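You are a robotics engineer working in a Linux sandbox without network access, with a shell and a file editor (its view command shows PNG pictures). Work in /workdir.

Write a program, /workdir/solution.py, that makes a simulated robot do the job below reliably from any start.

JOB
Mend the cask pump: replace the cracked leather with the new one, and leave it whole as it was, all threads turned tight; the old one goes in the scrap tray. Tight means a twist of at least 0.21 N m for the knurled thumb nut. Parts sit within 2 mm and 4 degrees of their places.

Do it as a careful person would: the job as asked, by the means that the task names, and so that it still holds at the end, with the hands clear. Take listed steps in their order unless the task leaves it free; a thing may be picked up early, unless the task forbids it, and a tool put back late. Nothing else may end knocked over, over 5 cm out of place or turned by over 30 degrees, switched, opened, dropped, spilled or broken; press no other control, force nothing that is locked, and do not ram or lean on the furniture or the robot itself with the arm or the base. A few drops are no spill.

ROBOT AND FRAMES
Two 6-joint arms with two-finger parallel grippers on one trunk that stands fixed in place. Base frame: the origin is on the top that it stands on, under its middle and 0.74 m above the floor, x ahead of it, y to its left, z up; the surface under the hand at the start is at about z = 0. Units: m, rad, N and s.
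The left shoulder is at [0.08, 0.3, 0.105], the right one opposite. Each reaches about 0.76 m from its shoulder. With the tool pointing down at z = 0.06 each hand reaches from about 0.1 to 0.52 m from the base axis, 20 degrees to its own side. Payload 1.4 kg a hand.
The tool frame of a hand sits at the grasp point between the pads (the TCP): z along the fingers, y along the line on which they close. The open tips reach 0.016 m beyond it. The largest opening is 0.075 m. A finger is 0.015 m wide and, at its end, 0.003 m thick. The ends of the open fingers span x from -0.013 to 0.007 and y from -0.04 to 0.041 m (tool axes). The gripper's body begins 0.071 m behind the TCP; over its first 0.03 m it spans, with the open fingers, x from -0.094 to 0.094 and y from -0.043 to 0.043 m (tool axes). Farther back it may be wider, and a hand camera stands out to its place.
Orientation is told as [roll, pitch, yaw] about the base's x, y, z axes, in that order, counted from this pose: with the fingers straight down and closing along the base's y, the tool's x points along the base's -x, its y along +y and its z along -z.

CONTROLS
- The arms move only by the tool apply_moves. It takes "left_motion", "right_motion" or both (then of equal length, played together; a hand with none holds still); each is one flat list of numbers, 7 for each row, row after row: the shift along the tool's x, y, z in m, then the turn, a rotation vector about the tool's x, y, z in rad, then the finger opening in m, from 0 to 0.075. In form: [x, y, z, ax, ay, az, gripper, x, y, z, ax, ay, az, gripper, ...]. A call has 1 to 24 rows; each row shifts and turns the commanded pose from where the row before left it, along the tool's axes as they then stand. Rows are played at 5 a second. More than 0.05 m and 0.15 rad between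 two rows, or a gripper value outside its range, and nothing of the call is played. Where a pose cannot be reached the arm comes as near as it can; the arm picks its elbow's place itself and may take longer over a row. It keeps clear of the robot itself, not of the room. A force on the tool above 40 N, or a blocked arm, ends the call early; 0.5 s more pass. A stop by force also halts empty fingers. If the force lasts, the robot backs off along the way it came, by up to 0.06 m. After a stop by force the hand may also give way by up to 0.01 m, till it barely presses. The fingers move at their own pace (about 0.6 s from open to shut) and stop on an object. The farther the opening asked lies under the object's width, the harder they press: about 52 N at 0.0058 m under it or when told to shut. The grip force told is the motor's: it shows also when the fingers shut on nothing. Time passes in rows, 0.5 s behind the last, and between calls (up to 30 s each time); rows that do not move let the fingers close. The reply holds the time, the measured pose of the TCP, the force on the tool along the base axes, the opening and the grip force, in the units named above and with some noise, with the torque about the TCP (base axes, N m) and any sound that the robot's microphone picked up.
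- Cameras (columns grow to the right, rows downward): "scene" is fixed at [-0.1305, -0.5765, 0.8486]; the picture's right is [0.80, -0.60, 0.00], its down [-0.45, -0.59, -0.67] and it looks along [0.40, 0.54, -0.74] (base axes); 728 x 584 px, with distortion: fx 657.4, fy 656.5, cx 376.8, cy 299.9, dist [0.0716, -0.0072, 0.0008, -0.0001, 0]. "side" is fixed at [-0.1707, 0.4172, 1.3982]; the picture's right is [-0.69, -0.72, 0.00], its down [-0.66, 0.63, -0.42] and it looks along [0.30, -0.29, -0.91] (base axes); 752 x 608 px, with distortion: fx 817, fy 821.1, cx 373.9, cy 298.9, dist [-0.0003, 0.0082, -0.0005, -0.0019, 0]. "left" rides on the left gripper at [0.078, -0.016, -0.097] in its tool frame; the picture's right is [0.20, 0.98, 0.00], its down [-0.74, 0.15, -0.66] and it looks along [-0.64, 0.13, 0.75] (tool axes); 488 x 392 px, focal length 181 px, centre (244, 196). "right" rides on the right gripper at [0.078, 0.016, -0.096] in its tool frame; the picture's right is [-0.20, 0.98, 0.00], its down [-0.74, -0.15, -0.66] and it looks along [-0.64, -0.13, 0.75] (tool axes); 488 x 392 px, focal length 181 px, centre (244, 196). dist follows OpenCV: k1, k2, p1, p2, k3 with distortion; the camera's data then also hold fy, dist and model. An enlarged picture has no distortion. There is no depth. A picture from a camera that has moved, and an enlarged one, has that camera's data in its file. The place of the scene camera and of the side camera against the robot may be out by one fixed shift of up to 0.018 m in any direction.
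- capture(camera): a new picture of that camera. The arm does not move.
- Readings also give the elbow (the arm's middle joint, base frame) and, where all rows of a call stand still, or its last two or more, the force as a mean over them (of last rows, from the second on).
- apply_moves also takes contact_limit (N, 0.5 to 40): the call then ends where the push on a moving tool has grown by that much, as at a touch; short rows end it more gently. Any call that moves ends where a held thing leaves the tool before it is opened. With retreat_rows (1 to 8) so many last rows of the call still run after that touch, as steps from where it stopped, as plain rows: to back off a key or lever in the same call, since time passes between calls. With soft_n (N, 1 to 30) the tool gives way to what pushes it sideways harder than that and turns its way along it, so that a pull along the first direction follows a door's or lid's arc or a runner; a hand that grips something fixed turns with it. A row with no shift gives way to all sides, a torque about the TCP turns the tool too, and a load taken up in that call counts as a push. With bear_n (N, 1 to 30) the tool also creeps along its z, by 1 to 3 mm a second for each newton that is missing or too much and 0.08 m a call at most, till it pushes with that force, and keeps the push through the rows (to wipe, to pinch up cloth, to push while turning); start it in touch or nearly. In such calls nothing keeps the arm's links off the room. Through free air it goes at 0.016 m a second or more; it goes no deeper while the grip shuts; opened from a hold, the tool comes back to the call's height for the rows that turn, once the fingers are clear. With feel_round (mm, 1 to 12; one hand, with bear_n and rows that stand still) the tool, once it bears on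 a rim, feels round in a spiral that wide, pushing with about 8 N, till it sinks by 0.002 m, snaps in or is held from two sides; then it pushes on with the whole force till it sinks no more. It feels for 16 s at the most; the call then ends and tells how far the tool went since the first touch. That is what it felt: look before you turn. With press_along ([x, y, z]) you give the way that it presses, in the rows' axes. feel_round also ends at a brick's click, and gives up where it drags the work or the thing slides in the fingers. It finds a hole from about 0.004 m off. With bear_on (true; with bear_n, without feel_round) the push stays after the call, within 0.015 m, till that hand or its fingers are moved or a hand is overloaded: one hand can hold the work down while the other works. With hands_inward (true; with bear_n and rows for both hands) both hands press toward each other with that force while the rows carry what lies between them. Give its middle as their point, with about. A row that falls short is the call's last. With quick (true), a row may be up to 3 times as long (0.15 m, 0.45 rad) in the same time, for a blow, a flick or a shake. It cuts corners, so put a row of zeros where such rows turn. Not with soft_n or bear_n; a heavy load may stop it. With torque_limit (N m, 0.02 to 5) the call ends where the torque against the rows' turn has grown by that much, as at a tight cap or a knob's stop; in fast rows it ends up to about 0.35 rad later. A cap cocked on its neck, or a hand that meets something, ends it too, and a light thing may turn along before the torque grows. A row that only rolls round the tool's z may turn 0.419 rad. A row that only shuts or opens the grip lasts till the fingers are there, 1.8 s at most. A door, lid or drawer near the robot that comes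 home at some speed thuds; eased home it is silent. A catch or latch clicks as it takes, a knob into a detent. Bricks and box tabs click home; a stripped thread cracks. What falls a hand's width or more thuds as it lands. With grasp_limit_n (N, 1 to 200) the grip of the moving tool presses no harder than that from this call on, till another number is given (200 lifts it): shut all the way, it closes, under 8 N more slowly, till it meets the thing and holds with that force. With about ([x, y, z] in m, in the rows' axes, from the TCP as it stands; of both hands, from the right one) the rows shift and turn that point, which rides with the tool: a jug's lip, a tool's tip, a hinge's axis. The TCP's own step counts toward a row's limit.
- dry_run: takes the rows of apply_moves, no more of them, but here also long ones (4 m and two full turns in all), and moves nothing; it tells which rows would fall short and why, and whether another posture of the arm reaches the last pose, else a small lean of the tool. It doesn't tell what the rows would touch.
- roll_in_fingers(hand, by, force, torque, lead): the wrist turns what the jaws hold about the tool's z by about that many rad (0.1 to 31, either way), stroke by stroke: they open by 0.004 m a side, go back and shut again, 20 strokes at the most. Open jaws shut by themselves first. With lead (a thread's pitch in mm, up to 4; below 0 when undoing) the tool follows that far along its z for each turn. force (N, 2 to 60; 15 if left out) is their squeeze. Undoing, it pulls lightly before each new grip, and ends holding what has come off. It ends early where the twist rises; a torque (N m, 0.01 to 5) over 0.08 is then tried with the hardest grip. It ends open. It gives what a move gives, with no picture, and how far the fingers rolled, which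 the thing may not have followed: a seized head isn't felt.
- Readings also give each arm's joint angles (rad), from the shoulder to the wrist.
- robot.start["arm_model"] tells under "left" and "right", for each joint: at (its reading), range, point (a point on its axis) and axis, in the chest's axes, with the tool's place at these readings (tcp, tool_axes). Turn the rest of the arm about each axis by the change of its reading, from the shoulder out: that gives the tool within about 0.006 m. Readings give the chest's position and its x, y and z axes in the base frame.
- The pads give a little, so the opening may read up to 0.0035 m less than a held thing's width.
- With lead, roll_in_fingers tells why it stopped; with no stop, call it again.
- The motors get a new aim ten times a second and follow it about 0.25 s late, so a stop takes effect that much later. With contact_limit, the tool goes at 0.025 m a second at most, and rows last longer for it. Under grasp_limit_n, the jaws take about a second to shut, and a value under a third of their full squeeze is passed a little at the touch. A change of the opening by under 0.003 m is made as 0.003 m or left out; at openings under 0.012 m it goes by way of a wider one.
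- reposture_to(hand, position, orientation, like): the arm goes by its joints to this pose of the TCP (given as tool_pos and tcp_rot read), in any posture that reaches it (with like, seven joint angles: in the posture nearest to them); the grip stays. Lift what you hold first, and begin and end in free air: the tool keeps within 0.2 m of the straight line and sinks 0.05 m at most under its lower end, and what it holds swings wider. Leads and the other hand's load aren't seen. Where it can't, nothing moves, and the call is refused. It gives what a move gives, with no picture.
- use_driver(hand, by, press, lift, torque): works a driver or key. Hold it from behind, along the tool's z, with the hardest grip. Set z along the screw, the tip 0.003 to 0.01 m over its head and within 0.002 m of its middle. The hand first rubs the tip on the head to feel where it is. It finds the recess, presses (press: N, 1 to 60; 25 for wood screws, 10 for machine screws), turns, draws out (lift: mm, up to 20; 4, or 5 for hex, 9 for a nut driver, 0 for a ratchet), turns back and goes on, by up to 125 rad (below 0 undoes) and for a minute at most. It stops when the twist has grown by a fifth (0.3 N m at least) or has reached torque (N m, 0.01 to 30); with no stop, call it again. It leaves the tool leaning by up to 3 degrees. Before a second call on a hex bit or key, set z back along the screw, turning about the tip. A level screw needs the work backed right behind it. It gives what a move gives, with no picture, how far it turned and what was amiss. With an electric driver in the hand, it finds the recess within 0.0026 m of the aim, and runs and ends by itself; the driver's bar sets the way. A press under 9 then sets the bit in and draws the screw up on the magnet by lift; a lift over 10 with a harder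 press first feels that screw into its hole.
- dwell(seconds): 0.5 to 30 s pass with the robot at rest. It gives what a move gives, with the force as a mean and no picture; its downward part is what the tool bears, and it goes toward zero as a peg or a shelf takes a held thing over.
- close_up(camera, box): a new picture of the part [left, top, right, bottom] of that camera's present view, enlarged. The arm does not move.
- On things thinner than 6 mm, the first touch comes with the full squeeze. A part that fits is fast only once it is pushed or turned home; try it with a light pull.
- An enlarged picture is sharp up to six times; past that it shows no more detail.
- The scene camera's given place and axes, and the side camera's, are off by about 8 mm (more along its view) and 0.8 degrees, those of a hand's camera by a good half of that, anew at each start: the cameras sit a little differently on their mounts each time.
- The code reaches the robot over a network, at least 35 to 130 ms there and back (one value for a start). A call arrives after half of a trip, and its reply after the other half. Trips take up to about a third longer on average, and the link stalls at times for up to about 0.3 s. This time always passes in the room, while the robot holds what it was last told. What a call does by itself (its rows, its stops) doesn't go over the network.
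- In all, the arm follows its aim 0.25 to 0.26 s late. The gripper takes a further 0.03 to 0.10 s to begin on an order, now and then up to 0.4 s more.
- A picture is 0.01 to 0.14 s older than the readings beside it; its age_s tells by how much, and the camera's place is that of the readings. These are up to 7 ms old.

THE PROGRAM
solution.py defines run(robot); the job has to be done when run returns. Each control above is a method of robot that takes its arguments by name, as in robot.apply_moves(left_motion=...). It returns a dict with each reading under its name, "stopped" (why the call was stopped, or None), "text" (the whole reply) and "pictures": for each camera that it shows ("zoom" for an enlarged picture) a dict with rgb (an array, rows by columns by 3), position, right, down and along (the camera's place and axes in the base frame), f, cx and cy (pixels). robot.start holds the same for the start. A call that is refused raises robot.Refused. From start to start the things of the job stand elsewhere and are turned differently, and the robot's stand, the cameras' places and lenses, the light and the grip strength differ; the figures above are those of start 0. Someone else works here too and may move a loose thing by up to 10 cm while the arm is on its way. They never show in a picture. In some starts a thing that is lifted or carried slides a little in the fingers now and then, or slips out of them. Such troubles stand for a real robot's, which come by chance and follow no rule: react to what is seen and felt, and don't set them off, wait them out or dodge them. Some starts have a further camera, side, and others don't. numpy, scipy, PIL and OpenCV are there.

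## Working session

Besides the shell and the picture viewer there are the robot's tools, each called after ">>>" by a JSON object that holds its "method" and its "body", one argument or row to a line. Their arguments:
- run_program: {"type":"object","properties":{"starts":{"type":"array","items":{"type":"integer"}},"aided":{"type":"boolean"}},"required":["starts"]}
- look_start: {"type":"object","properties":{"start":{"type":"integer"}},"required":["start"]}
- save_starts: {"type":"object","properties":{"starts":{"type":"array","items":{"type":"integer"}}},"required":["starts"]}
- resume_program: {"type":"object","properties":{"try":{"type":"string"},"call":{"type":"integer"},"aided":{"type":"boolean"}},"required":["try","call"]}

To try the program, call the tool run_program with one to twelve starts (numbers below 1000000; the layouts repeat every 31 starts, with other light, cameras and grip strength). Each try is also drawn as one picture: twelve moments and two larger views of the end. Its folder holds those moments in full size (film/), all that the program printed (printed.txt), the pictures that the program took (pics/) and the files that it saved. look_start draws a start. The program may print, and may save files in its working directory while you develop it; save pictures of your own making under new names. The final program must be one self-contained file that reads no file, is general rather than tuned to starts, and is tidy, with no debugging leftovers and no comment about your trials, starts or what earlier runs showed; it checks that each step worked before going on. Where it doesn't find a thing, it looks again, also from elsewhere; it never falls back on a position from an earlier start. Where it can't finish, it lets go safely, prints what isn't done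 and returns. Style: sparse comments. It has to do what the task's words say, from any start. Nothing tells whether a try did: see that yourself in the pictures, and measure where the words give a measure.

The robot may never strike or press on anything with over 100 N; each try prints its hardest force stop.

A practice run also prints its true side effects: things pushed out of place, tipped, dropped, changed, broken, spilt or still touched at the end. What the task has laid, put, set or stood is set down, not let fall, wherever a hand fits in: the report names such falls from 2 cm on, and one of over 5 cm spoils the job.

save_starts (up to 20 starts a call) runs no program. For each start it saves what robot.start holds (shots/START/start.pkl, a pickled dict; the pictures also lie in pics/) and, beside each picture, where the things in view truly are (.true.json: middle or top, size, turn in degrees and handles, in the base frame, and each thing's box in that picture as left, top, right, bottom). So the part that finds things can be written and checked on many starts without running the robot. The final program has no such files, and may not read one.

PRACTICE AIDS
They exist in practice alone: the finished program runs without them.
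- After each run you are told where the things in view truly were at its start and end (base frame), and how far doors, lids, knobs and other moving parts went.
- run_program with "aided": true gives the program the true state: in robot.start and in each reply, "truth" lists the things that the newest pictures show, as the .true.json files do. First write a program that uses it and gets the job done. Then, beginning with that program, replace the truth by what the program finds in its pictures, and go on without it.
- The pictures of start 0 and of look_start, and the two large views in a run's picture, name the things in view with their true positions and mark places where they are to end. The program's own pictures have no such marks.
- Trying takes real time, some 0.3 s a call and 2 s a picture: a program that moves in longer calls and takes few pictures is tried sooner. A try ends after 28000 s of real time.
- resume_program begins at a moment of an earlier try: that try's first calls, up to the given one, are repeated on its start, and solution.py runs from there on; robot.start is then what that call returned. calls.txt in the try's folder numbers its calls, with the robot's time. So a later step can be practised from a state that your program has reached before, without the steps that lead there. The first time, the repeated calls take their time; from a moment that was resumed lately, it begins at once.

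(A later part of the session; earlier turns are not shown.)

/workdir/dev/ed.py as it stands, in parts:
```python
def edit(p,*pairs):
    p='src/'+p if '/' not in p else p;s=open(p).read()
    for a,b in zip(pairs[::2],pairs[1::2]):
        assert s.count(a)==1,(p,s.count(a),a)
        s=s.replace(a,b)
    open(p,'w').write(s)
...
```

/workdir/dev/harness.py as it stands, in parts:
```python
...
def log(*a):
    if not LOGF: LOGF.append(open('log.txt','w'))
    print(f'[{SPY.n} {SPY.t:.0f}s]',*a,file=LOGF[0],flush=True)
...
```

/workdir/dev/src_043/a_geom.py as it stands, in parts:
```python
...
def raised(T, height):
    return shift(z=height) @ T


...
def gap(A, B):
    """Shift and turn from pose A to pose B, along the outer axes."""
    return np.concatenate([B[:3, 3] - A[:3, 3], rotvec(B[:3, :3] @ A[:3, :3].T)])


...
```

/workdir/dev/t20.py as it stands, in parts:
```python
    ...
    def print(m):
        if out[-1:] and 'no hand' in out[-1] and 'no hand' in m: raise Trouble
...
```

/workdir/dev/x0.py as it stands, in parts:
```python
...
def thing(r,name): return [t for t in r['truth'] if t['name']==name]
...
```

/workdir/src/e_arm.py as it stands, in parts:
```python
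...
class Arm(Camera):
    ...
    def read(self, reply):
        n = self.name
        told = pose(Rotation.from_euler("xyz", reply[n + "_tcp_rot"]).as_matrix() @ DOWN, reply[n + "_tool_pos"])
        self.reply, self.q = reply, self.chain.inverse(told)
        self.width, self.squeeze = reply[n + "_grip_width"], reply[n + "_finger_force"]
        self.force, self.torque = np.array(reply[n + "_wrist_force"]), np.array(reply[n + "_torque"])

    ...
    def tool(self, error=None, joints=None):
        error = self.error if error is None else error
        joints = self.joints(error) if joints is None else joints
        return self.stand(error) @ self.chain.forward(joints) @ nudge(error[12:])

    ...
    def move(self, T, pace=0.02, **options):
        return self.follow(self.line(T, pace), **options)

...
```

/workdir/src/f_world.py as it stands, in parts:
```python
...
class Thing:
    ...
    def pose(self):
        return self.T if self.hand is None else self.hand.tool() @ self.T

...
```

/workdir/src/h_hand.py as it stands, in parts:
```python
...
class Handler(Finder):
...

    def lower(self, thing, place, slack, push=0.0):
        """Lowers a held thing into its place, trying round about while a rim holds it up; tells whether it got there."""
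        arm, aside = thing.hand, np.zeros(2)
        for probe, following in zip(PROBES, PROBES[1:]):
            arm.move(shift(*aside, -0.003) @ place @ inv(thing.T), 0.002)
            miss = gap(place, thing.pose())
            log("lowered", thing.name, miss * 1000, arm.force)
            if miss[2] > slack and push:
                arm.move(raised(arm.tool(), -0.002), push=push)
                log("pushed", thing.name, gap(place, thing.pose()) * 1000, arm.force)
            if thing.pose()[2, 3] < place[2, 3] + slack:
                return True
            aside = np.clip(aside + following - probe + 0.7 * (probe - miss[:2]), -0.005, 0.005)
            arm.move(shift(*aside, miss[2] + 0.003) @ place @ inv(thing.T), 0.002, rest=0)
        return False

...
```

```bash
cd /workdir && cat src/f_world.py src/c_shapes.py
```

```text
# ---------------------------------------------------------------- the things and the room between them

AROUND = np.arange(-180, 180, 15) * DEG
STUDS = [shift(0, s * STUD_Y, NUT_Z) for s in SIGNS]
SPARE, BERTH = 14 * MM, 20 * MM
REST = np.array([-0.1, -0.7, 1.8, 1.2, np.pi / 2, 0])


class Thing:
    """`T` is its pose in the pump's frame or, while `hand` holds it, in that tool's.

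    marks: colour, height on its axis and radius of the patches by which it is spotted
    rests: its lean, and the side that is down, in each way that it can lie (degrees)
    rights: the lean from which it falls upright (degrees)
    holds: width, height on its axis and depth of the grip: when it stands, and when it has fallen
    homes: its places on the pump
    errand: the places where it has to go, and the arms and tilts that may bring it there
    proof: the share of its outline that a search has to find
    """
    marks, rests, holds, homes = [], [(0, 0)], [], []
    round, weight, squeeze, rights, yaws, proof, approach = False, 0.0, 200, 25, 12, 0.6, shift(z=-0.035)

    def __init__(self, name, solids, **traits):
        self.name, self.solids, self.T, self.hand = name, solids, None, None
        self.missing, self.parked, self.errand = False, False, None
        self.width = self.holds[0][0] if self.holds else 0.0
        self.points = np.vstack([solid.points[::3] for solid in solids])
        self.size = np.ptp(self.points, axis=0).max()
        vars(self).update(traits)

    def pose(self):
        return self.T if self.hand is None else self.hand.tool() @ self.T

    def shape(self):
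        return self.solids

    def upright(self):
        return lean(self.pose()) < 25 * DEG

    def over_pump(self):
        return self.pose()[2, 3] > SEAT_Z - 0.01

    def sits(self, place, within=0.0018):
        return self.hand is None and norm(gap(place, self.T)[:3]) < within and lean(self.T) < 20 * within

    def middle(self, T=None):
        return apply(self.pose() if T is None else T, UP * self.marks[0][1] * MM)

    def touching(self, T, floor=0.0):
        return raised(T, floor - apply(T, self.points)[:, 2].min())

    def settled(self, T, floor=0.0):
        """How it comes to rest when it is let go at T."""
        ups = [T[:3, :3] @ rot(UP * (heading(-T[2]) if self.round else side * DEG)) @ rot([0, -angle * DEG, 0]) @ UP
               for angle, side in self.rests if (angle == 0) == (lean(T) < self.rights * DEG)]
        up, middle = max(ups, key=UP.dot, default=UP), self.middle(T)
        axis = np.cross(up, UP)
        turn = axis * np.arctan2(norm(axis), up[2]) / (norm(axis) + 1e-12)
        return self.touching(pose(rot(turn), middle) @ shift(*-middle) @ T, floor)

    def faint(self, T):
        """Steel that stands at right angles to the table mirrors it."""
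        return -1 if T[2, 3] > SEAT_Z else LOOKS.index("steel" if abs(T[2, 2]) > 0.7 else "steel face")

    def opening(self):
        return min(self.width + SPARE, OPEN)

    def grasp(self, azimuth, tilt, T=np.eye(4)):
        """The tool's pose in the thing's frame, for the thing at T; None where the hand doesn't fit it."""
        _, height, depth = self.holds[lean(T) > 25 * DEG]
        point = apply(T, UP * height)
        tool = aimed(point - UP * min(depth, 0.85 * (point - apply(T, self.points))[:, 2].max()), azimuth, tilt)
        across, axis = tool[:3, 1], T[:3, 2]
        if abs(across @ axis) < 0.2 or lean(T) < 25 * DEG:
            tool = moved(tool, np.r_[0, 0, 0, np.cross(axis, across) * (across @ axis)])
        grasp = inv(T) @ tool @ shift(-0.0057 * np.clip(tilt / (38 * DEG), -1, 1), 0, -0.0125)
        width = self.span(grasp, T) + SPARE
        return grasp if width < OPEN and distance(hand_balls(width), self.solids, inv(grasp), 0.01) > 0 else None

    def span(self, grasp, T):
        return np.ptp(self.points @ grasp[:3, 1]) if abs(grasp[2, 1]) > 0.2 else self.holds[lean(T) > 25 * DEG][0]

    @staticmethod
    def doubt(frame, *sigmas):
        J = np.array([gap(np.eye(4), frame @ nudge(x) @ inv(frame)) for x in np.eye(6) * 1e-6]).T / 1e-6
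        return J @ spread(*sigmas) @ J.T

    def play(self, sigma):
        """The doubt about a held thing: it slides along the pads, and swings and rolls between them."""
        return self.doubt(inv(self.T) @ shift(0.003, 0, 0.009), sigma, 0.0005, sigma,
                          0.006 + 4 * sigma, 40 * sigma, 0.006 + 4 * sigma) + spread([0] * 5, 15 * sigma)

    def resting(self, sigma, turn=0.02, loose=0.0002, tip=0.005, T=None):
        """The doubt about a thing on a level top: along it, about the vertical, in height and in lean."""
        frame = pose((self.pose() if T is None else T)[:3, :3].T, self.middle(np.eye(4)))
        return self.doubt(frame, sigma, sigma, loose, tip, tip, turn)

    def surround(self, margin):
        points = apply(self.pose(), self.points)
        return box((points.min(0) + points.max(0)) / 2, *np.ptp(points, axis=0) / 2 + margin)

    def give(self, hand):
        self.T = self.pose() if hand is None else inv(hand.tool()) @ self.pose()
        if self.hand:
            self.hand.held = None
        if hand:
            hand.held = self
        self.hand, self.parked = hand, False


class Nut(Thing):
    marks, rests = [("steel", 12, 13)], [(0, 0), (180, 0), (90, 0), (46, 0)]
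    holds = [(0.027, 0.011, 0.009), (0.027, 0.011, 0.012)]
    homes = [raised(stud, z * MM) for stud in STUDS for z in (2, 7)]
    round, tilts, clearance, proof = True, np.array([42, 30, 18]) * DEG, 0.014, 0.64


class Leather(Thing):
    rests, holds = [(0, 0), (180, 0)], [(0.021, 0.0135, 0.005), (0.058, 0.0025, 0.006)]
    homes, squeeze, rights = [shift(z=SEAT_Z)], 20, 88
    round, tilts, clearance = True, np.array([30, 20, 40]) * DEG, 0.032

    def shape(self):
        """It is narrower between the jaws."""
        if self.hand is None:
            return self.solids
        across = self.T[1, :3]
        squash = np.eye(3) - np.outer(across, across) * np.clip(0.73 * (1 - (self.hand.width + MM) / self.width), 0, 0.12)
        return [Solid(solid.points @ squash / MM, LOOKS[solid.look]) for solid in self.solids]


class Barrel(Thing):
    marks = [("brass", 60, 30)]
    rests = [(0, 0), (91, 0), *((a, s * b) for a, b in ((63, 161), (106, 128), (115, 90)) for s in SIGNS)]
    holds = [(0.054, 0.105, 0.016), (0.048, 0.058, 0.01)]
    homes, weight, rights = [shift(z=FLANGE_Z), shift(z=STUD_TOP - 0.004)], 5.8, 18
    tilts, clearance, approach = np.array([55, 45, 65]) * DEG, 0.035, shift(z=-0.052)


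def distance(balls, solids, T, enough):
    P = apply(inv(T), balls[:, :3])
    for solid in solids:
        near = np.linalg.norm(P - solid.middle, axis=1) - balls[:, 3] < solid.radius + enough
        if near.any():
            enough = min(enough, ((P[near] @ solid.planes[:, :3].T + solid.planes[:, 3]).max(1) - balls[near, 3]).min())
    return enough


def between(A, B):
    return (cdist(A[:, :3], B[:, :3]) - A[:, 3:] - B[:, 3]).min()


class World:
    def __init__(self, robot):
        self.arms = left, right = [Arm(robot, name) for name in ("left", "right")]
        left.partner, right.partner = right, left
        self.cameras = [Camera(robot, name) for name in ("side", "scene") if name in robot.start["pictures"]]
        self.base, self.mast = Thing("pump's foot", BASE), Thing("mast", MAST, T=np.eye(4))
        self.barrel, self.nuts = Barrel("barrel", BARREL), [Nut("nut", NUT) for _ in STUDS]
        self.old = Leather("cracked leather", LEATHERS["cracked"], marks=[("cracked", 5, 27)])
        self.new = Leather("new leather", LEATHERS["leather"], marks=[("leather", 5, 27)])
        self.tray = Thing("tray", TRAY, marks=[("tray", 12, 55)])
        self.leaflet = Thing("leaflet", LEAFLET)
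        self.mishaps, self.berth, self.rng = 0, BERTH, np.random.default_rng(0)
        self.things = [self.base, self.barrel, *self.nuts, self.old, self.new, self.tray, self.leaflet, self.mast]

    def known(self, *but):
        return [thing for thing in self.things if thing.T is not None and not thing.missing and thing not in but]

    def whim(self):
        """A factor that mixes up the choices once the same step has gone wrong more than once."""
        return 1 - self.rng.uniform() * np.clip(0.15 * (self.mishaps - 1), 0, 0.9)

    def room(self, arm, joints, width=None, ignore=None, enough=0.04, partner=None):
        """The least distance from an arm, and from what it holds, to everything else."""
        hand, links = arm.balls(joints, width)
        if arm.held and arm.held is not ignore:
            points = apply(arm.tool(joints=joints) @ arm.held.T, arm.held.points)
            hand = np.vstack([hand, np.c_[points, np.zeros(len(points))]])
        hand[:, 2] = np.maximum(hand[:, 2], min(hand[:, 2].min(), BOARD_TOP + 0.003) + 0.004)  # the tips may touch a floor
        balls = np.vstack([hand, links[5:]])
        own = between(hand, links[:5]) - 0.003
        other = between(balls, np.vstack(arm.partner.balls(partner))) - max(self.berth, 0)
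        least = min(enough, (hand[:, 2] - hand[:, 3]).min(), 4 * own, other)
        for thing in self.known(ignore, arm.held):
            extra = {self.leaflet: self.berth, self.mast: max(self.berth, 0)}.get(thing, 0.0)
            least = distance(balls, thing.solids, thing.pose(), least + extra) - extra
        return least

    def ease(self, arm, poses, width=None, ignore=None, enough=0.005, partner=REST):
        """From 0 to 1, how freely an arm takes all these poses with the other at rest; below 0 it can't."""
        joints = [arm.solve(T) for T in poses]
        reach = min((joint_room(q - arm.error[6:12]) - 0.06) / 0.4 for q in joints)
        if reach <= 0:
            return -1.0
        room = min(self.room(arm, q, width, ignore, enough, partner) for q in joints) / enough
        return min(reach, 1.0) * room if room > 0 else -1.0

    def routes(self, arm, goal):
        start = arm.joints()
        ends = [(q, self.room(arm, q) - 0.003) for q in (start, goal)]
        rng = self.rng

        def leg(a, b):
            path = np.linspace(a, b, int(norm((b - a) * LEVERS) / 0.012) + 2)[1:]
            for q in path[rng.permutation(len(path))]:
                need = min(wish, *(room + wish * 6 * norm((q - end) * LEVERS) for end, room in ends))
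                if self.room(arm, q) < need:
                    return None
            return list(path)

        for wish in (0.025, 0.012, 0.004):
            path = leg(start, goal)
            if path:
                yield path
            reached = ([(start, [])], [(goal, [])])
            for k in range(240):
                wide = 0.1 + k / 300
                via = start + (goal - start) * rng.uniform() + wide * (rng.normal(size=6) * 0.6 + [0, -0.7, 0, 0, 0, 0])
                if joint_room(via) < 0.1:
                    continue
                for side in (0, 1):
                    path = leg(reached[side][0][0], via)
                    if path:
                        reached[side].append((via, path))
                        far, rest = min(reached[1 - side], key=lambda r: norm((r[0] - via) * LEVERS))
                        link = leg(via, far)
                        if link:
                            whole = [reached[side][0][0], *path, *link, *rest[::-1], reached[1 - side][0][0]]
                            yield whole[::-1] if side else whole

    def travel(self, arm, T):
        path = next(filter(arm.allows, islice(self.routes(arm, arm.solve(T)), 8)), None)
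        if path is None:
            raise Trouble(f"there is no free way for the {arm.name} arm")
        if not arm.follow(path[:2] + path[2:-2:2] + path[-2:]):
            raise Trouble(f"the {arm.name} arm was stopped on its way")

    def rest(self, arm):
        if norm(arm.joints() - REST) > 0.15:
            self.travel(arm, arm.tool(joints=REST))

    def stand_back(self):
        for arm in self.arms:
            self.rest(arm)

    def sights(self, arm, point, reach, room, tilts=(40, 25, 55, 10)):
        """Poses from which the hand's camera looks past the fingers at a point, the best first."""
        options = []
        for (right, down), scale in product(((0, -0.4), (0, -0.7), (0.5, -0.5), (-0.5, -0.5)), (1, 0.82)):
            sight = shift(*-apply(arm.mount, np.array([right, down, 1]) * reach * scale / norm([right, down, 1])))
            for T in (aimed(point, azimuth, tilt * DEG) @ sight for tilt in tilts for azimuth in AROUND):
                ease = self.ease(arm, [T], enough=room, partner=None if arm.partner.held else REST)
                if ease > 0.3:
                    options.append((ease * scale * self.whim() / norm([right, down, 1]), T))
            if len(options) > 8:
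                break
        return [T for _, T in sorted(options, key=SCORE, reverse=True)]

    def look(self, arm, doubts=None, focus=None):
        """Corrects the arm's error and the poses of the doubted things by a picture; tells whether they were seen."""
        doubts = doubts or {}
        picture = arm.picture(focus)
        kept = 0.9 * np.exp(-norm((arm.q - arm.seen_at) * LEVERS) / 0.03)
        fade = np.r_[np.ones(12), [kept] * 6]
        arm.error, arm.doubt, arm.seen_at = arm.error * fade, arm.doubt * np.outer(fade, fade), arm.q
        arm.doubt[12:, 12:] += LOCAL_DOUBT * (1 - kept ** 2)
        things = [self.base, *doubts, *self.known(self.base, self.leaflet, *doubts)]
        parts = [(thing.shape(), thing.T if thing is arm.held else thing.pose()) for thing in things]
        hand, partner = arm.hand(inv(arm.mount)), arm.partner.parts()

        def build(x):
            view = inv(arm.tool(arm.error + x[:18]) @ arm.mount)
            return [(solids, (inv(arm.mount) if thing is arm.held else view) @ (T @ nudge(x[12 + 6 * k:]) if thing in doubts else T))
                    for k, (thing, (solids, T)) in enumerate(zip(things, parts))] + [(s, view @ T) for s, T in partner] + hand

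        prior = block_diag(arm.doubt, *doubts.values())
        fit = Fit(picture, build, prior, 1 + len(doubts))
        if fit.worst() < 0.7:
            fit = max(fit, Fit(picture, build, prior, 1 + len(doubts), rough=False), key=lambda fit: fit.hits.sum())
        if fit.worst() < 0.7:
            prior += 10 * block_diag(np.zeros((12, 12)), 2 * LOCAL_DOUBT, *doubts.values())
            wider = Fit(picture, build, prior, 1 + len(doubts))
            if wider.worst() > max(fit.worst() + 0.1, 0.68) and wider.hits.sum() > fit.hits.sum():
                fit = wider
        shares = [fit.quality(k + 1, faint=thing.faint(thing.pose())) for k, thing in enumerate(doubts)]
        seen = min(shares) > 0.55 if doubts else fit.quality() > 0.5
        log_look(arm, fit, doubts, seen)
        if seen:
            arm.error, arm.doubt = arm.error + fit.x[:18], fit.cov[:18, :18]
            for k, thing in enumerate(doubts):
                thing.T = thing.T @ nudge(fit.x[18 + 6 * k:])
        return seen

# ---------------------------------------------------------------- shapes, in mm

def lathe(rings, x=0, y=0, n=32):
    a = np.arange(n) * 2 * np.pi / n
    return np.vstack([np.c_[x + r * np.cos(a), y + r * np.sin(a), np.full(n, z)] for r, z in rings])


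def lying(rings, z):
    return lathe(rings, n=16)[:, ::-1] + [0, 0, z]


SIGNS = (1, -1)
CORNERS = list(product(SIGNS, SIGNS))
BOARD_TOP, STUD_Y, STUD_TOP, SEAT_Z, FLANGE_Z, NUT_Z = 24 * MM, 64 * MM, 94 * MM, 70 * MM, 75 * MM, 80 * MM

BOARD_EDGE = [(0.3, 0), (1.5, 0.4), (2.6, 1.5), (3, 3), (3, 21), (2.6, 22.5), (1.5, 23.6), (0.3, 24)]
BASE = [
    Solid(np.vstack([lathe(BOARD_EDGE, 57 * i, 97 * j, 12) for i, j in CORNERS]), "board"),
    *(Solid(lathe([(4.9, 24), (3.9, 26.3)], 45 * i, 85 * j, 16), "steel") for i, j in CORNERS),
    Solid(lathe([(41.9, 24), (41.9, 29)], n=48), "green"),
    Solid(lathe([(39, 29), (22, 39)]), "green", False),
    Solid(lathe([(22, 30), (22, 61)]), "green", False),
    Solid(np.vstack([lathe([(14, 61), (14, 70)], 0, 64 * j, 16) for j in SIGNS]
                    + [list(product((-35.6, 35.6), (-7.5, 7.5), (61, 70)))]), "green"),
    Solid(lathe([(34, 70), (34, 73.5)]), "green", False),
    Solid(lying([(8, 20), (8, 60)], 45), "brass", False),
    *(Solid(lathe([(3.9, 70), (3.9, 93), (3, 94)], 0, 64 * j, 16), "steel") for j in SIGNS),
]
BARREL = [
    Solid(lathe([(34, 0), (34, 5)], n=48), "brass"),
    *(Solid(lathe([(13, 0), (13, 5)], 0, 64 * j), "brass") for j in SIGNS),
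    *(Solid([(i * x, j * y, z) for i in SIGNS for x, y in ((27.4, 15), (11.3, 56)) for z in (0, 5)], "brass")
      for j in SIGNS),
    Solid(lathe([(23.9, 5), (23.9, 100)]), "brass"),
    Solid(lathe([(27, 100), (27, 110), (12, 115)]), "brass"),
    Solid(lathe([(3.5, 115), (3.5, 140)], n=12), "steel", False),
    Solid(lying([(7.6, -30.6), (9, -10), (9, 10), (7.6, 30.6)], 143.1), "handle"),
    Solid(lying([(6.9, -20), (6.9, -46)], 84), "brass"),
    Solid(np.vstack([lying([(6.9, -46), (6, -56)], 84), lathe([(6.9, 72)], -62.5, 0, 12)]), "brass", False),
    Solid(lathe([(6.9, 62), (6.9, 72)], -62.5, 0, 16), "brass"),
]
NUT = [
    Solid(lathe([(13.9, 5), (13.9, 17)]), "steel"),
    Solid(lathe([(9, 0), (9, 5)]), "steel"),
    *(Solid(lathe([(r, z), (r, z + way)]), "steel face") for r, z, way in ((13.9, 17, 0.02), (13.9, 5, -0.02), (9, 0, -0.02))),
    *(Solid(lathe([(4.2, z - 0.05), (4.2, z + 0.05)], n=16), "hole") for z in (0, 17)),
]
LEATHERS = {look: [Solid(lathe([(29, 0), (29, 5)], n=48), look),
                   Solid(lathe([(10.5, 5), (10.5, 17.8), (7.3, 18.9), (2.6, 19.5)]), "brass")]
            for look in ("leather", "cracked")}
TRAY_SKIN = np.vstack([lathe([(8, 0), (11, 3), (11.7, 22)], 43 * i, 58 * j) for i, j in CORNERS])
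TRAY = [Solid(TRAY_SKIN[part], "tray") for part in (TRAY_SKIN[:, 0] > 49, TRAY_SKIN[:, 0] < -49, TRAY_SKIN[:, 1] > 64,
                                                    TRAY_SKIN[:, 1] < -64, TRAY_SKIN[:, 2] < 4)]
TRAY_FLOOR = 4 * MM
LEAFLET = [Solid([(x, 210 * j, z) for j in SIGNS for x, z in ((-96, 0), (-94, 0), (55, 265), (57, 265))], "paper", False),
           Solid(list(product((-90, 96), (-210, 210), (0, 2))), "paper", False),
           Solid([(x, 130 * j, z) for j in SIGNS for x, z in ((-90, 0), (96, 0), (30, 215))], "paper", False)]
# The figures printed on the leaflet, by their corners in cm from its top left.
FIGURES = [[(2, 8), (6, 4), (13, 8), (10, 12)], [(15, 14), (15, 9), (22, 6), (26, 14)], [(32, 13), (35, 6), (37, 13)],
           [(4, 25), (8, 19), (11, 26)], [(17, 24), (21, 16), (25, 26)], [(29, 18), (40, 18), (40, 25), (29, 25)]]
MAST = [Solid(lathe([(58, 0), (58, 45), (40, 90)], n=12), "hand", False),
        Solid(np.vstack([lathe([(28, 60)], n=8), lathe([(28, 700)], -260, 0, 8)]), "hand", False)]

# A finger from its tip up: z, x of its back edge, y of its inner and of its outer face.
FINGER = [(13.7, -5.5, -0.4, 2.85), (11.6, -7.4, -0.3, 3.2), (-13, -31, 1.0, 7.64), (-49.5, -61.6, 2.9, 23),
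          (-62, -94, 3.6, 24)]
FINGER_FRONT = 5.7
FINGERS = {s: [Solid([(x, s * y, z) for z, back, inner, outer in FINGER[a:b]
                      for x in (FINGER_FRONT, back) for y in (inner, outer)], "hand", a < 3)
               for a, b in ((0, 3), (2, 4), (3, 5))] for s in SIGNS}
PALM = [Solid(list(product((-94, 6), (-44, 44), (-58, -90))), "hand", False),
        Solid(lathe([(30, -90), (30, -190)], -44, 0, 12), "hand", False)]
FOOT = [Solid(lathe([(45, 0), (62, 70), (62, 135)], n=12), "hand", False),
        Solid(list(product((-38, 38), (-102, 102), (0, 6))), "hand", False)]
LINK = [Solid(lathe([(40, -30), (48, 290)], n=8), "hand", False)]


def beads(*points, step=7):
    """Balls (x, y, z, radius) in m along a line through points given in mm."""
    return np.vstack([np.linspace(a, b, int(norm(np.subtract(a, b)[:3]) / step) + 2)
                      for a, b in zip(points, points[1:])]) * MM


FINGER_BALLS = np.vstack([beads(*[(x if x else back + 1, (inner, outer)[k], z - 1, 2 + (13.7 - z) / 25)
                                  for z, back, inner, outer in FINGER])
                          for x in (FINGER_FRONT - 1, None) for k in (0, 1)])
PALM_BALLS = np.vstack([beads(*[(x, y, -78, 16) for x, y in ((-8, 32), (-82, 32), (-82, -32), (-8, -32), (-8, 32))], step=12),
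                        beads((-44, 0, -105, 38), (-44, 0, -180, 38), (-105, 0, -166, 42), step=25)])


def hand_balls(width):
    return np.vstack([PALM_BALLS, *((FINGER_BALLS + [0, width / 2, 0, 0]) * [1, s, 1, 1] for s in SIGNS)])
```

```bash
cd /workdir && cat src/e_arm.py src/d_kin.py; cat dev/x26.py
```

```text
# ---------------------------------------------------------------- cameras and arms

OPEN = 0.075
FRICTION = np.array([7.5, 4.2, 5.5, 12.5, 16.5, 14]) * 1e-3
FRICTION_BY_LOAD = np.array([2.4, 2.4, 2.4, 7, 7, 7]) * 1e-3
SAG = np.array([0, -2, -4, -1, 0, 0]) * 1e-3
GIVE = np.array([12.5, 12.5, 12.5, 100, 100, 100]) * 1e-3
LEVERS = np.array([0.3, 0.3, 0.3, 0.24, 0.17, 0.08])
MOUNT_DOUBT = spread(0.0025, 0.0025, 0.0055, [0.005] * 3)
LOCAL_DOUBT = spread([0.0009] * 3, [0.003] * 3)


class Camera:
    def __init__(self, robot, name):
        self.robot, self.name = robot, name
        self.wide = Picture(robot.start["pictures"][name])
        self.origin, self.before = np.eye(4), None

    def camera(self):
        return self.origin @ self.wide.told

    def picture(self, points=None):
        """A new picture; with points, one enlarged to hold them."""
        if points is None:
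            return Picture(self.robot.capture(camera=self.name)["pictures"][self.name])
        uv, size = self.wide.project(apply(inv(self.camera()), points)), self.wide.size
        half = np.clip((np.ptp(uv, axis=0) / size).max(), 1 / 6, 1) * size / 2
        middle = np.clip((uv.max(0) + uv.min(0)) / 2, half, size - half)
        part = np.round(np.r_[middle - half, middle + half]).astype(int).tolist()
        return Picture(self.robot.close_up(camera=self.name, box=part)["pictures"]["zoom"])


class Arm(Camera):
    """Poses are true ones in the pump's frame; `error` holds what pictures have told about the readings:
    a shift and turn of the foot, joint offsets, and a last small part that only holds near the newest picture."""

    def __init__(self, robot, name):
        super().__init__(robot, name)
        self.side = 1 if name == "left" else -1
        self.chain = Chain(self.side, robot.start["arm_model"][name]["point"][0])
        self.read(robot.start)
        self.aim, self.command, self.grip = self.q.copy(), self.chain.forward(self.q), OPEN
        self.held, self.partner, self.payload, self.rows_played = None, None, 0.0, 0
        self.mount = self.told_mount = inv(self.chain.forward(self.q)) @ self.wide.told
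        self.error, self.mount_quality = np.zeros(18), 0.6
        self.doubt = block_diag(spread([0.016] * 3, 0.004, 0.004, 0.015, 0.006, 0.009, 0.006, [0.04] * 3), LOCAL_DOUBT)
        self.seen_at, self.trim = self.q.copy(), np.zeros((2, 6))

    def read(self, reply):
        n = self.name
        told = pose(Rotation.from_euler("xyz", reply[n + "_tcp_rot"]).as_matrix() @ DOWN, reply[n + "_tool_pos"])
        self.reply, self.q = reply, self.chain.inverse(told)
        self.width, self.squeeze = reply[n + "_grip_width"], reply[n + "_finger_force"]
        self.force, self.torque = np.array(reply[n + "_wrist_force"]), np.array(reply[n + "_torque"])

    def foot(self):
        return apply(self.origin, self.chain.foot)

    def stand(self, error):
        return self.origin @ shift(*self.chain.foot) @ nudge(error[:6]) @ shift(*-self.chain.foot)

    def backlash(self, lag):
        return np.array([-0.0035 * np.tanh(3 * lag[0] / FRICTION[0]), 0, 0, 0, 0, 0])

    def joints(self, error=None):
        error = self.error if error is None else error
        return self.q + self.backlash(self.aim - self.q) + error[6:12]

    def tool(self, error=None, joints=None):
        error = self.error if error is None else error
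        joints = self.joints(error) if joints is None else joints
        return self.stand(error) @ self.chain.forward(joints) @ nudge(error[12:])

    def solve(self, T):
        return self.chain.inverse(inv(self.stand(self.error)) @ T @ inv(nudge(self.error[12:])))

    def balls(self, joints=None, width=None):
        """Balls (x, y, z, radius) that cover the hand, and others that cover the arm."""
        joints = self.joints() if joints is None else joints
        stalk = np.linspace((-16, -4 * self.side, -122, 10), (88, -18 * self.side, -108, 20), 8) * MM
        hand = np.vstack([hand_balls(width or max(self.width, self.grip)), stalk])
        hand[:, :3] = apply(self.tool(joints=joints), hand[:, :3])
        P = apply(self.stand(self.error), self.chain.frames(joints)[1])
        links = np.vstack([P[0] + UP * 0.02, P[0] + UP * 0.055, np.linspace(P[1], P[2], 7), np.linspace(P[2], P[3], 7)])
        return hand, np.c_[links, [0.036, 0.042] + [0.05] * 14]

    def hand(self, T):
        return [(FINGERS[s], T @ shift(0, s * self.width / 2)) for s in SIGNS] + [(PALM, T)]

    def parts(self):
        _, P, axes = self.chain.frames(self.joints())
        ways = [(P[k + 1] - P[k]) / norm(P[k + 1] - P[k]) for k in (1, 2)]
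        links = [(LINK, pose(np.c_[axes[1], np.cross(z, axes[1]), z], p)) for z, p in zip(ways, P[1:])]
        return self.hand(self.tool()) + [(solids, self.stand(self.error) @ T) for solids, T in (*links, (FOOT, shift(*P[0])))]

    def camera(self):
        return self.tool() @ self.mount

    def picture(self, points=None):
        picture = super().picture(points)
        self.q = self.chain.inverse(picture.told @ inv(self.told_mount))
        return picture

    def find_mount(self):
        """Finds how the camera sits from the fingers in its picture."""
        picture = self.picture(apply(self.tool(), [(0, -0.06, 0.03), (0, 0.06, 0.03), (0, 0.065, -0.05), (0, -0.065, -0.05)]))
        fit = Fit(picture, lambda x: self.hand(inv(self.told_mount @ nudge(x))), MOUNT_DOUBT, 2)
        found = min(fit.quality(0), fit.quality(1)), self.told_mount @ nudge(fit.x)
        log("mount", self.name, round(found[0], 2), fit.x * 1000)
        self.mount_quality, self.mount = max((self.mount_quality, self.mount), found, key=SCORE)

    def take_command(self):
        """Sets the commanded pose to the one that is read, so that it is known."""
        T, q = self.chain.forward(self.q), self.q
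        with suppress(self.robot.Refused):
            self.read(self.robot.reposture_to(hand=self.name, position=T[:3, 3].tolist(), like=np.insert(q, 2, 0).tolist(),
                                              orientation=Rotation.from_matrix(T[:3, :3] @ DOWN).as_euler("xyz").tolist()))
            self.command, self.aim, self.rows_played = T, q, 0

    def send(self, aims, **options):
        """Plays motor aims, one a row."""
        rows = []
        for aim in aims:
            aim = np.clip(aim, LOW + 0.005, HIGH - 0.005)
            for n in range(2, 99):
                poses = [self.chain.forward(q) for q in np.linspace(self.aim, aim, n)]
                steps = [gap(np.eye(4), inv(A) @ B) for A, B in zip(poses, poses[1:])]
                if all(norm(step[:3]) < 0.04 and norm(step[3:]) < 0.145 for step in steps):
                    break
            for T in poses[1:]:
                step = np.round(gap(np.eye(4), inv(self.command) @ T), 4)
                self.command = self.command @ nudge(step)
                rows.append([*step, self.grip])
            self.aim = aim
        self.rows_played += len(rows)
        for first in range(0, len(rows), 24):
            options[self.name + "_motion"] = np.ravel(rows[first:first + 24]).tolist()
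            try:
                self.read(self.robot.apply_moves(**options))
                self.partner.read(self.reply)
                stopped = self.reply["stopped"] or "out of reach" in self.reply["text"]
            except self.robot.Refused as refusal:
                stopped = refusal
            if stopped:
                log("STOP", self.name, stopped, [l for l in self.reply["text"].split("\n") if "out of reach" in l])
                self.command, self.aim = self.chain.forward(self.q), self.q
                self.take_command()
                if self.held and "left the tool" in str(stopped):
                    self.lose()
                return False
        return True

    def lose(self):
        thing = self.held
        thing.give(None)
        self.payload, self.trim = 0.0, 0 * self.trim
        raise Lost(thing, "slipped out")

    def drag(self, q, push=0.0):
        """How far friction holds each joint back, and how far weight pulls it off its aim."""
        own, load = self.chain.weights(q, self.payload - push)
        return [FRICTION + FRICTION_BY_LOAD * np.abs(own + load), SAG - GIVE * load] + self.trim

    @contextmanager
    def learning(self):
        """Learns the drag under the present load from a short move through free air."""
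        before = self.q
        yield
        if self.payload:
            friction, sag = self.drag(self.q)
            lag, step = self.aim - self.q - sag, self.q - before
            way = np.where(np.abs(step) > 0.002, np.sign(step), np.sign(lag) * (np.abs(lag) > friction))
            miss = np.clip(lag - way * friction, -friction, friction)
            self.trim = self.trim + 0.45 * miss * [way, np.abs(way)]
            log("trim", way, miss * np.abs(way) * LEVERS * 1000)

    def aims(self, path, push=0.0):
        """Motor aims for true joint angles: ahead of each joint by what holds it back,
        and so that the fingertips bear down with `push` N."""
        aims, last = [], self.joints()
        friction, sag = self.drag(self.q)
        way = np.clip((self.aim - self.q - sag) / friction, -1, 1)
        for joints in path:
            way = np.clip(way + (joints - last) * LEVERS / 0.0003, -1, 1)
            friction, sag = self.drag(joints, push)
            aims.append(joints - self.error[6:12] - self.backlash(way * friction) + way * friction + sag)
            last = joints
        return aims

    def follow(self, path, rest=1, push=0.0, **options):
        aims = self.aims(path, push)
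        return self.send(aims + aims[-1:] * rest, **options)

    def allows(self, path):
        """Asks the robot whether it would follow a path without meeting itself."""
        aims = self.aims(path)
        poses = [self.command] + [self.chain.forward(aims[round(k)]) for k in np.linspace(0, len(aims) - 1, 24)]
        rows = [[*gap(np.eye(4), inv(A) @ B), self.grip] for A, B in zip(poses, poses[1:])]
        with suppress(self.robot.Refused):
            return "would meet" not in self.robot.dry_run(**{self.name + "_motion": np.ravel(rows).tolist()})["text"]
        return True

    def line(self, T, pace=0.02, start=None):
        start = self.tool() if start is None else start
        step = gap(start, T)
        n = int(max(norm(step[:3]) / pace, norm(step[3:]) / min(0.12, pace * 10))) + 1
        return [self.solve(moved(start, step * (i + 1) / n)) for i in range(n)]

    def move(self, T, pace=0.02, **options):
        return self.follow(self.line(T, pace), **options)

    def settle(self, T, within=0.001, tries=6, point=np.eye(4)):
        """Corrects the aim until the tool stands at T, judged at a point that rides with it."""
        for _ in range(tries):
            miss = gap(self.tool() @ point, T @ point)
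            if norm(miss[:3]) < within and norm(miss[3:]) < 20 * within:
                break
            friction, sag = self.drag(self.q)
            need, lag = self.solve(T) - self.joints(), self.aim - self.q - sag
            ahead = np.sign(need) * np.clip(lag * np.sign(need), 0.7 * friction, (1.7 + self.payload / 6) * friction)
            aim = np.where(np.abs(need) * LEVERS > 0.0003, self.q + need + ahead + sag, self.aim)
            with self.learning():
                self.send([aim + part * (self.aim - aim) for part in (0.4, 0.12, 0, 0)])
        return norm(gap(self.tool() @ point, T @ point)[:3])

    def bear(self, load):
        """Takes up a load (N), or hands it over, without moving."""
        aim = self.aim - self.drag(self.q)[1]
        self.payload, self.trim = load, 0 * self.trim
        friction, sag = self.drag(self.q)
        aim = np.clip(aim, self.q - friction, self.q + friction) + sag
        if norm((aim - self.aim) * LEVERS) > 0.003:
            self.send(np.linspace(self.aim, aim, 5)[1:])

    def set_grip(self, width, **options):
        self.grip = width
        self.send([self.aim], **options)


def aimed(point, azimuth, tilt):
    """The tool at a point, leaning from straight down toward an azimuth."""
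    return pose(rot(UP * azimuth) @ rot([0, -tilt, 0]) @ DOWN, point)


# ---------------------------------------------------------------- the arm's geometry

LOW = np.array([-2.583, -1.535, 0.035, -1.535, 0.035, -2.059])
HIGH = np.array([3.019, 2.059, 3.054, 1.535, 3.106, 2.059])
SHOULDER = np.array([0.02, 0.105])
UPPER_ARM, FOREARM, FOREARM_RISE, WRIST = 0.264, np.hypot(0.245, 0.06), np.arctan2(0.06, 0.245), 0.074
WRIST_IN_TOOL = np.array([-0.044, 0.0, -0.1663])
LEVEL_TOOL = np.array([[0.0, 0, 1], [0, 1, 0], [-1, 0, 0]])


class Chain:
    """One arm's kinematics in the base frame; side is 1 for the left arm and -1 for the right."""

    def __init__(self, side, foot):
        self.side, self.foot = side, np.array([foot[0], foot[1], 0.0])

    def frames(self, q):
        """The tool's pose, a point on each joint and each joint's axis."""
        s = self.side
        out = np.array([np.cos(q[0]), -s * np.sin(q[0]), 0])
        across = np.array([-out[1], out[0], 0])
        fore, pitch = q[1] + q[2] - np.pi / 2 - FOREARM_RISE, q[1] + q[2] + q[3] - np.pi / 2
        shoulder = self.foot + SHOULDER[0] * out + SHOULDER[1] * UP
        elbow = shoulder + UPPER_ARM * (np.sin(q[1]) * out + np.cos(q[1]) * UP)
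        bend = elbow + FOREARM * (np.cos(fore) * out - np.sin(fore) * UP)
        ahead, top = np.cos(pitch) * out - np.sin(pitch) * UP, np.sin(pitch) * out + np.cos(pitch) * UP
        wrist = bend + WRIST * ahead
        R = np.array([ahead, across, top]).T @ rot([0, 0, s * (q[4] - np.pi / 2)]) @ rot([-s * q[5], 0, 0]) @ LEVEL_TOOL
        points = np.array([self.foot, shoulder, elbow, bend, wrist, wrist])
        axes = np.array([-s * UP, across, across, across, s * top, -s * R[:, 2]])
        return pose(R, wrist - R @ WRIST_IN_TOOL), points, axes

    def forward(self, q):
        return self.frames(q)[0]

    def jacobian(self, q):
        T, points, axes = self.frames(q)
        return np.vstack([np.cross(axes, T[:3, 3] - points).T, axes.T])

    def weights(self, q, payload):
        """The torques of the arm's own weight and of a payload (N) on the joints."""
        T, P, axes = self.frames(q)
        centres = np.array([(P[1] + P[2]) / 2, (P[2] + P[3]) / 2, P[4], *apply(T, [(-0.035, 0, -0.09), (0.004, 0, 0.01)])])
        levers = np.einsum("mjc,jc->mj", np.cross(UP, centres[:, None] - P), axes)
        levers *= np.arange(6) <= np.array([[1], [2], [4], [5], [5]])
        return np.array([14.4, 9.6, 8.5, 6.9]) @ levers[:4], payload * levers[4]

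    def inverse(self, T):
        s = self.side
        wrist = apply(T, WRIST_IN_TOOL) - self.foot
        azimuth = heading(wrist)
        R = rot(-UP * azimuth) @ T[:3, :3] @ LEVEL_TOOL.T
        pitch = np.arctan2(-R[2, 0], R[0, 0])
        x, z = np.array([norm(wrist[:2]) - WRIST * np.cos(pitch), wrist[2] + WRIST * np.sin(pitch)]) - SHOULDER
        fold = (x * x + z * z - UPPER_ARM ** 2 - FOREARM ** 2) / (2 * UPPER_ARM * FOREARM)
        fold = np.arccos(np.clip(fold, -1, 1))
        raised = np.arctan2(x, z) - np.arctan2(FOREARM * np.sin(fold), UPPER_ARM + FOREARM * np.cos(fold))
        elbow = fold + FOREARM_RISE
        return np.array([-s * azimuth, raised, elbow, pitch + np.pi / 2 - raised - elbow,
                         np.pi / 2 + s * np.arcsin(np.clip(R[1, 0], -1, 1)), s * np.arctan2(R[1, 2], R[1, 1])])


def joint_room(q):
    """How far the joints are from their ends and the elbow from straight."""
    return min((q - LOW).min(), (HIGH - q).min(), (q[2] - FOREARM_RISE - 0.2) / 3, (1.3 - abs(q[4] - np.pi / 2)))


_steps=Job.steps
def x_steps(job):
    rng=np.random.default_rng(int(abs(job.arms[0].wide.told[0,3])*1e6))
    def trials():
        for th in job.threads:
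            if not th.on_stud(): continue
            th.plan();th.unscrew();arm,nut=th.arm,th.nut
            top=raised(th.stud,STUD_TOP-NUT_Z)@spin(th.high-heading(inv(nut.T)[:3,2]))
            for off,push in product((0,1.5),(0,2.5,5)):
                arm.take_command()
                o=shift(*rot(UP*rng.uniform(0,7))[0]*off*MM)
                arm.move(raised(top,.014)@inv(nut.T),.003)
                arm.move(raised(top,.004)@inv(nut.T),.003)
                job.look(arm,{nut:nut.play(.001)},nut.surround(.025)-UP*.015)
                n=SPY.n;m=arm.settle(o@raised(top,.002)@inv(nut.T),.0007,4,point=nut.T);n1=SPY.n
                ok=job.lower(nut,o@raised(top,NUT_Z+THREAD-STUD_TOP),.0025,push)
                log('RESULT',arm.name[0],off,push,'settle',n1-n,round(m*1000,1),ok)
                arm.move(raised(arm.tool(),.004+top[2,3]-nut.pose()[2,3]),.003)
            job.lift(nut);job.park(nut)
    def test(t):
        def go():
            if not done:
                job.fetch(t);arm=t.hand
                path=next(job.routes(arm,arm.solve(raised(t.homes[0],t.clearance)@inv(t.T))))
                k=int(len(path)*rng.uniform(.2,.6));arm.follow(path[:k+1:2]+[path[k]]);q=path[k]
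                arm.follow(np.linspace(q,q+[0,0,0,0,0,rng.choice([-.6,.6])],5))
                done.append(1);arm.grip=OPEN;T=t.pose();arm.payload=0
                t.give(None);arm.follow([q-[0,.1,0,0,0,0]]*2,grasp_limit_n=200)
                log('DROP',t.name,T[:3,3]*1000);raise Lost(t,'was dropped')
            job.set_aside(t)
        done=[];n=SPY.n
        try: job.persist(go);print('RECOVERED',t.name,SPY.n-n,job.mishaps);log('RECOVERED');return True
        except Trouble as e: print('FAILED',t.name,e);log('FAILED');job.give_up();return False
    def drops():
        for _ in range(4):
            if not test(job.barrel): break
    return _steps(job)[:1]+[trials]+_steps(job)[1:3]+[drops,job.stand_back]
Job.steps=x_steps
TRIES=5
```

```bash
cd /workdir && python - <<'E'
import re,glob,collections
st=collections.defaultdict(list)
for f in sorted(glob.glob('runs/047_*/log.txt')):
    n=0;p=0
    for l in open(f):
        if 'lowered nut' in l: n+=1
        elif 'pushed nut' in l: p+=1
        elif 'RESULT' in l:
            w=l.split('RESULT')[1].split()
            if len(w)>=7 and w[3]=='settle':
                st[(w[1],w[2])].append(n if w[-1]=='True' else -n)
            n=0;p=0
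        elif 'take ' in l: n=0
for k in sorted(st): print(k,st[k])
E
```

```text
('0', '0') [1, 3, 1, 3, 1, 2, 1, 2, 1, 3, 1, 3, 2]
('0', '2.5') [1, 2, 1, 1, 1, 1, 1, 1, 1, 1, 1, 2, 1]
('0', '5') [1, 1, 1, 1, 1, 1, 1, 1, 1, 1, 1, 1, 1]
('1.5', '0') [1, 1, 1, 2, 2, 1, 1, 2, 1, 1, 2, 1, 2]
('1.5', '2.5') [1, 2, 1, 4, 1, 5, 2, -6, 1, 1, 5, 1, 2]
('1.5', '5') [2, 2, 1, 2, 1, 1, 1, -6, 1, 1, 1, 1, 4]
```

```bash
cd /workdir && cat dev/ed.py && python - <<'E'
exec(open('dev/ed.py').read())
edit('src/h_hand.py','def lower(self, thing, place, slack, push=0.0):','def lower(self, thing, place, slack):',
'''            if miss[2] > slack and push:
                arm.move(raised(arm.tool(), -0.002), push=push)
                log("pushed", thing.name, gap(place, thing.pose()) * 1000, arm.force)
            if thing.pose()[2, 3] < place[2, 3] + slack:
''','''            if miss[2] < slack:
''')
E
ls runs/047_start26 | head -30; for s in 26 24 23 28 17 21; do echo == $s; grep -n "DROP\|RECOV\|FAILED\|turn up\|TROUBLE" runs/047_start$s/log.txt | cut -c1-150 | head -30; done
```

```text
def edit(p,*pairs):
    p='src/'+p if '/' not in p else p;s=open(p).read()
    for a,b in zip(pairs[::2],pairs[1::2]):
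        assert s.count(a)==1,(p,s.count(a),a)
        s=s.replace(a,b)
    open(p,'w').write(s)
def span(p,a,b,new):
    p='src/'+p if '/' not in p else p;s=open(p).read();i=s.index(a);j=s.index(b,i) if b else len(s)
    open(p,'w').write(s[:i]+new+s[j:])
calls.txt
film
film.png
fit0027.jpg
fit0030.jpg
fit0035.jpg
fit0038.jpg
fit0054.jpg
fit0110.jpg
fit0230.jpg
fit0357.jpg
fit0367.jpg
fit0372.jpg
fit0382.jpg
fit0392.jpg
fit0402.jpg
fit0412.jpg
fit0422.jpg
fit0443.jpg
fit0445.jpg
fit0448.jpg
fit0460.jpg
fit0465.jpg
fit0476.jpg
fit0486.jpg
fit0497.jpg
fit0507.jpg
fit0517.jpg
fit0531.jpg
fit0547.jpg
== 26
116:[437 651s] TROUBLE the nut sticks ['persist:1947', 'trials:2080', 'lift:1437']
148:[525 773s] turn up sites 8 takes 1
149:[525 773s] TROUBLE the nut lies where no hand can take it ['persist:1947', 'trials:2080', 'park:1642', 'turn_up:1550']
272:[962 1462s] TROUBLE the barrel slipped out ['persist:1947', 'take_off_barrel:1848', 'set_aside:1834', 'shunt:1501', 'take:1494', 'lift:1433', 'mov
289:[1021 1554s] DROP barrel [ 62.  -14.1 131.3]
290:[1021 1554s] TROUBLE the barrel was dropped ['persist:1947', 'go:2090']
358:[1134 2312s] TROUBLE the barrel can't be found ['persist:1946', 'find:1267', 'candidates:1226']
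426:[1244 3092s] TROUBLE the barrel can't be found ['persist:1946', 'find:1267', 'candidates:1226']
493:[1353 3877s] TROUBLE the barrel can't be found ['persist:1946', 'find:1267', 'candidates:1226']
555:[1457 4540s] TROUBLE the barrel can't be found ['persist:1946', 'find:1267', 'candidates:1226']
556:[1457 4540s] FAILED
== 24
236:[856 1236s] TROUBLE the nut slipped out ['persist:1947', 'trials:2080', 'park:1644', 'put:1601', 'hover:1561', 'travel:1004', 'spy_follow:2052', '
260:[891 1319s] turn up sites 16 takes 27
261:[891 1319s] turn up nut right 180 95 45 0.0 [  50.2 -444.8   15.1]
269:[917 1356s] turn up sites 16 takes 96
270:[917 1356s] turn up nut right 90 10 35 -0.0 [  24.3 -474.2    1.6]
275:[938 1394s] TROUBLE the nut slipped out ['persist:1947', 'take_off_nuts:1844', 'set_aside:1834', 'shunt:1500', 'turn_up:1555', 'put:1601', 'hover:
308:[1024 1517s] DROP barrel [ 55.  232.5 134.3]
309:[1024 1517s] TROUBLE the barrel was dropped ['persist:1947', 'go:2090']
370:[1128 2116s] TROUBLE the barrel can't be found ['persist:1946', 'find:1267', 'candidates:1226']
430:[1229 2863s] TROUBLE the barrel can't be found ['persist:1946', 'find:1267', 'candidates:1226']
489:[1329 3572s] TROUBLE the barrel can't be found ['persist:1946', 'find:1267', 'candidates:1226']
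552:[1435 4266s] TROUBLE the barrel can't be found ['persist:1946', 'find:1267', 'candidates:1226']
553:[1435 4266s] FAILED
== 23
109:[358 522s] turn up sites 14 takes 1
110:[358 522s] turn up nut left 130 5 180 0.0 [-13.7 305.3   0.7]
212:[734 1094s] TROUBLE the nut slipped out ['persist:1947', 'trials:2080', 'park:1644', 'put:1601', 'hover:1561', 'travel:1004', 'spy_follow:2052', '
231:[785 1182s] TROUBLE the nut has moved ['persist:1947', 'take_off_nuts:1844', 'set_aside:1834', 'shunt:1501', 'take:1493', 'pick:1425', 'check:1420
263:[877 1333s] DROP barrel [ 35.5   3.7 130.4]
264:[877 1333s] TROUBLE the barrel was dropped ['persist:1947', 'go:2090']
319:[981 1946s] TROUBLE the barrel can't be found ['persist:1946', 'find:1267', 'candidates:1226']
384:[1090 2718s] TROUBLE the barrel can't be found ['persist:1946', 'find:1267', 'candidates:1226']
450:[1200 3515s] TROUBLE the barrel can't be found ['persist:1946', 'find:1267', 'candidates:1226']
520:[1314 4269s] TROUBLE the barrel can't be found ['persist:1946', 'find:1267', 'candidates:1226']
521:[1314 4269s] FAILED
== 28
253:[969 1358s] DROP barrel [-81.8 -57.7  86.4]
254:[969 1358s] TROUBLE the barrel was dropped ['persist:1947', 'go:2090']
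266:[1008 1419s] RECOVERED
272:[1040 1447s] DROP barrel [-127.5  -56.5  137.2]
273:[1040 1447s] TROUBLE the barrel was dropped ['persist:1947', 'go:2090']
335:[1146 2069s] TROUBLE the barrel can't be found ['persist:1946', 'find:1267', 'candidates:1226']
399:[1255 2869s] TROUBLE the barrel can't be found ['persist:1946', 'find:1267', 'candidates:1226']
461:[1361 3623s] TROUBLE the barrel can't be found ['persist:1946', 'find:1267', 'candidates:1226']
525:[1470 4334s] TROUBLE the barrel can't be found ['persist:1946', 'find:1267', 'candidates:1226']
526:[1470 4334s] FAILED
== 17
253:[938 1352s] DROP barrel [ 10.1 144.8 106.2]
254:[938 1352s] TROUBLE the barrel was dropped ['persist:1947', 'go:2090']
258:[975 1395s] turn up sites 12 takes 2
259:[975 1395s] turn up barrel left 106 106 40 -0.0 [-56.3 257.6  63.7]
267:[1005 1451s] turn up sites 12 takes 9
268:[1005 1451s] turn up barrel left 105 15 45 -0.0 [-73.4 315.5  16.6]
285:[1058 1526s] RECOVERED
290:[1076 1555s] DROP barrel [ 13.  145.  110.1]
291:[1076 1555s] TROUBLE the barrel was dropped ['persist:1947', 'go:2090']
357:[1185 2219s] TROUBLE the barrel can't be found ['persist:1946', 'find:1267', 'candidates:1226']
424:[1292 3069s] TROUBLE the barrel can't be found ['persist:1946', 'find:1267', 'candidates:1226']
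491:[1399 3875s] TROUBLE the barrel can't be found ['persist:1946', 'find:1267', 'candidates:1226']
558:[1506 4628s] TROUBLE the barrel can't be found ['persist:1946', 'find:1267', 'candidates:1226']
559:[1506 4628s] FAILED
== 21
133:[488 721s] turn up sites 16 takes 1
134:[488 721s] turn up nut left 131 4 180 0.0 [-31.7 281.    0.7]
267:[986 1490s] DROP barrel [-218.1  -62.2   77. ]
268:[986 1490s] TROUBLE the barrel was dropped ['persist:1947', 'go:2090']
280:[1029 1581s] RECOVERED
286:[1043 1600s] TROUBLE the barrel slipped out ['persist:1947', 'go:2086', 'spy_follow:2052', 'follow:715', 'send:672', 'lose:680']
294:[1060 1707s] TROUBLE the barrel lies where no hand can take it ['persist:1947', 'go:2084', 'fetch:1513', 'shunt:1500', 'turn_up:1532', 'any_takes:
301:[1073 1816s] TROUBLE the barrel lies where no hand can take it ['persist:1947', 'go:2084', 'fetch:1513', 'shunt:1500', 'turn_up:1532', 'any_takes:
308:[1085 1918s] TROUBLE the barrel lies where no hand can take it ['persist:1947', 'go:2084', 'fetch:1513', 'shunt:1500', 'turn_up:1532', 'any_takes:
315:[1098 2020s] TROUBLE the barrel lies where no hand can take it ['persist:1947', 'go:2084', 'fetch:1513', 'shunt:1500', 'turn_up:1532', 'any_takes:
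316:[1098 2020s] FAILED
```

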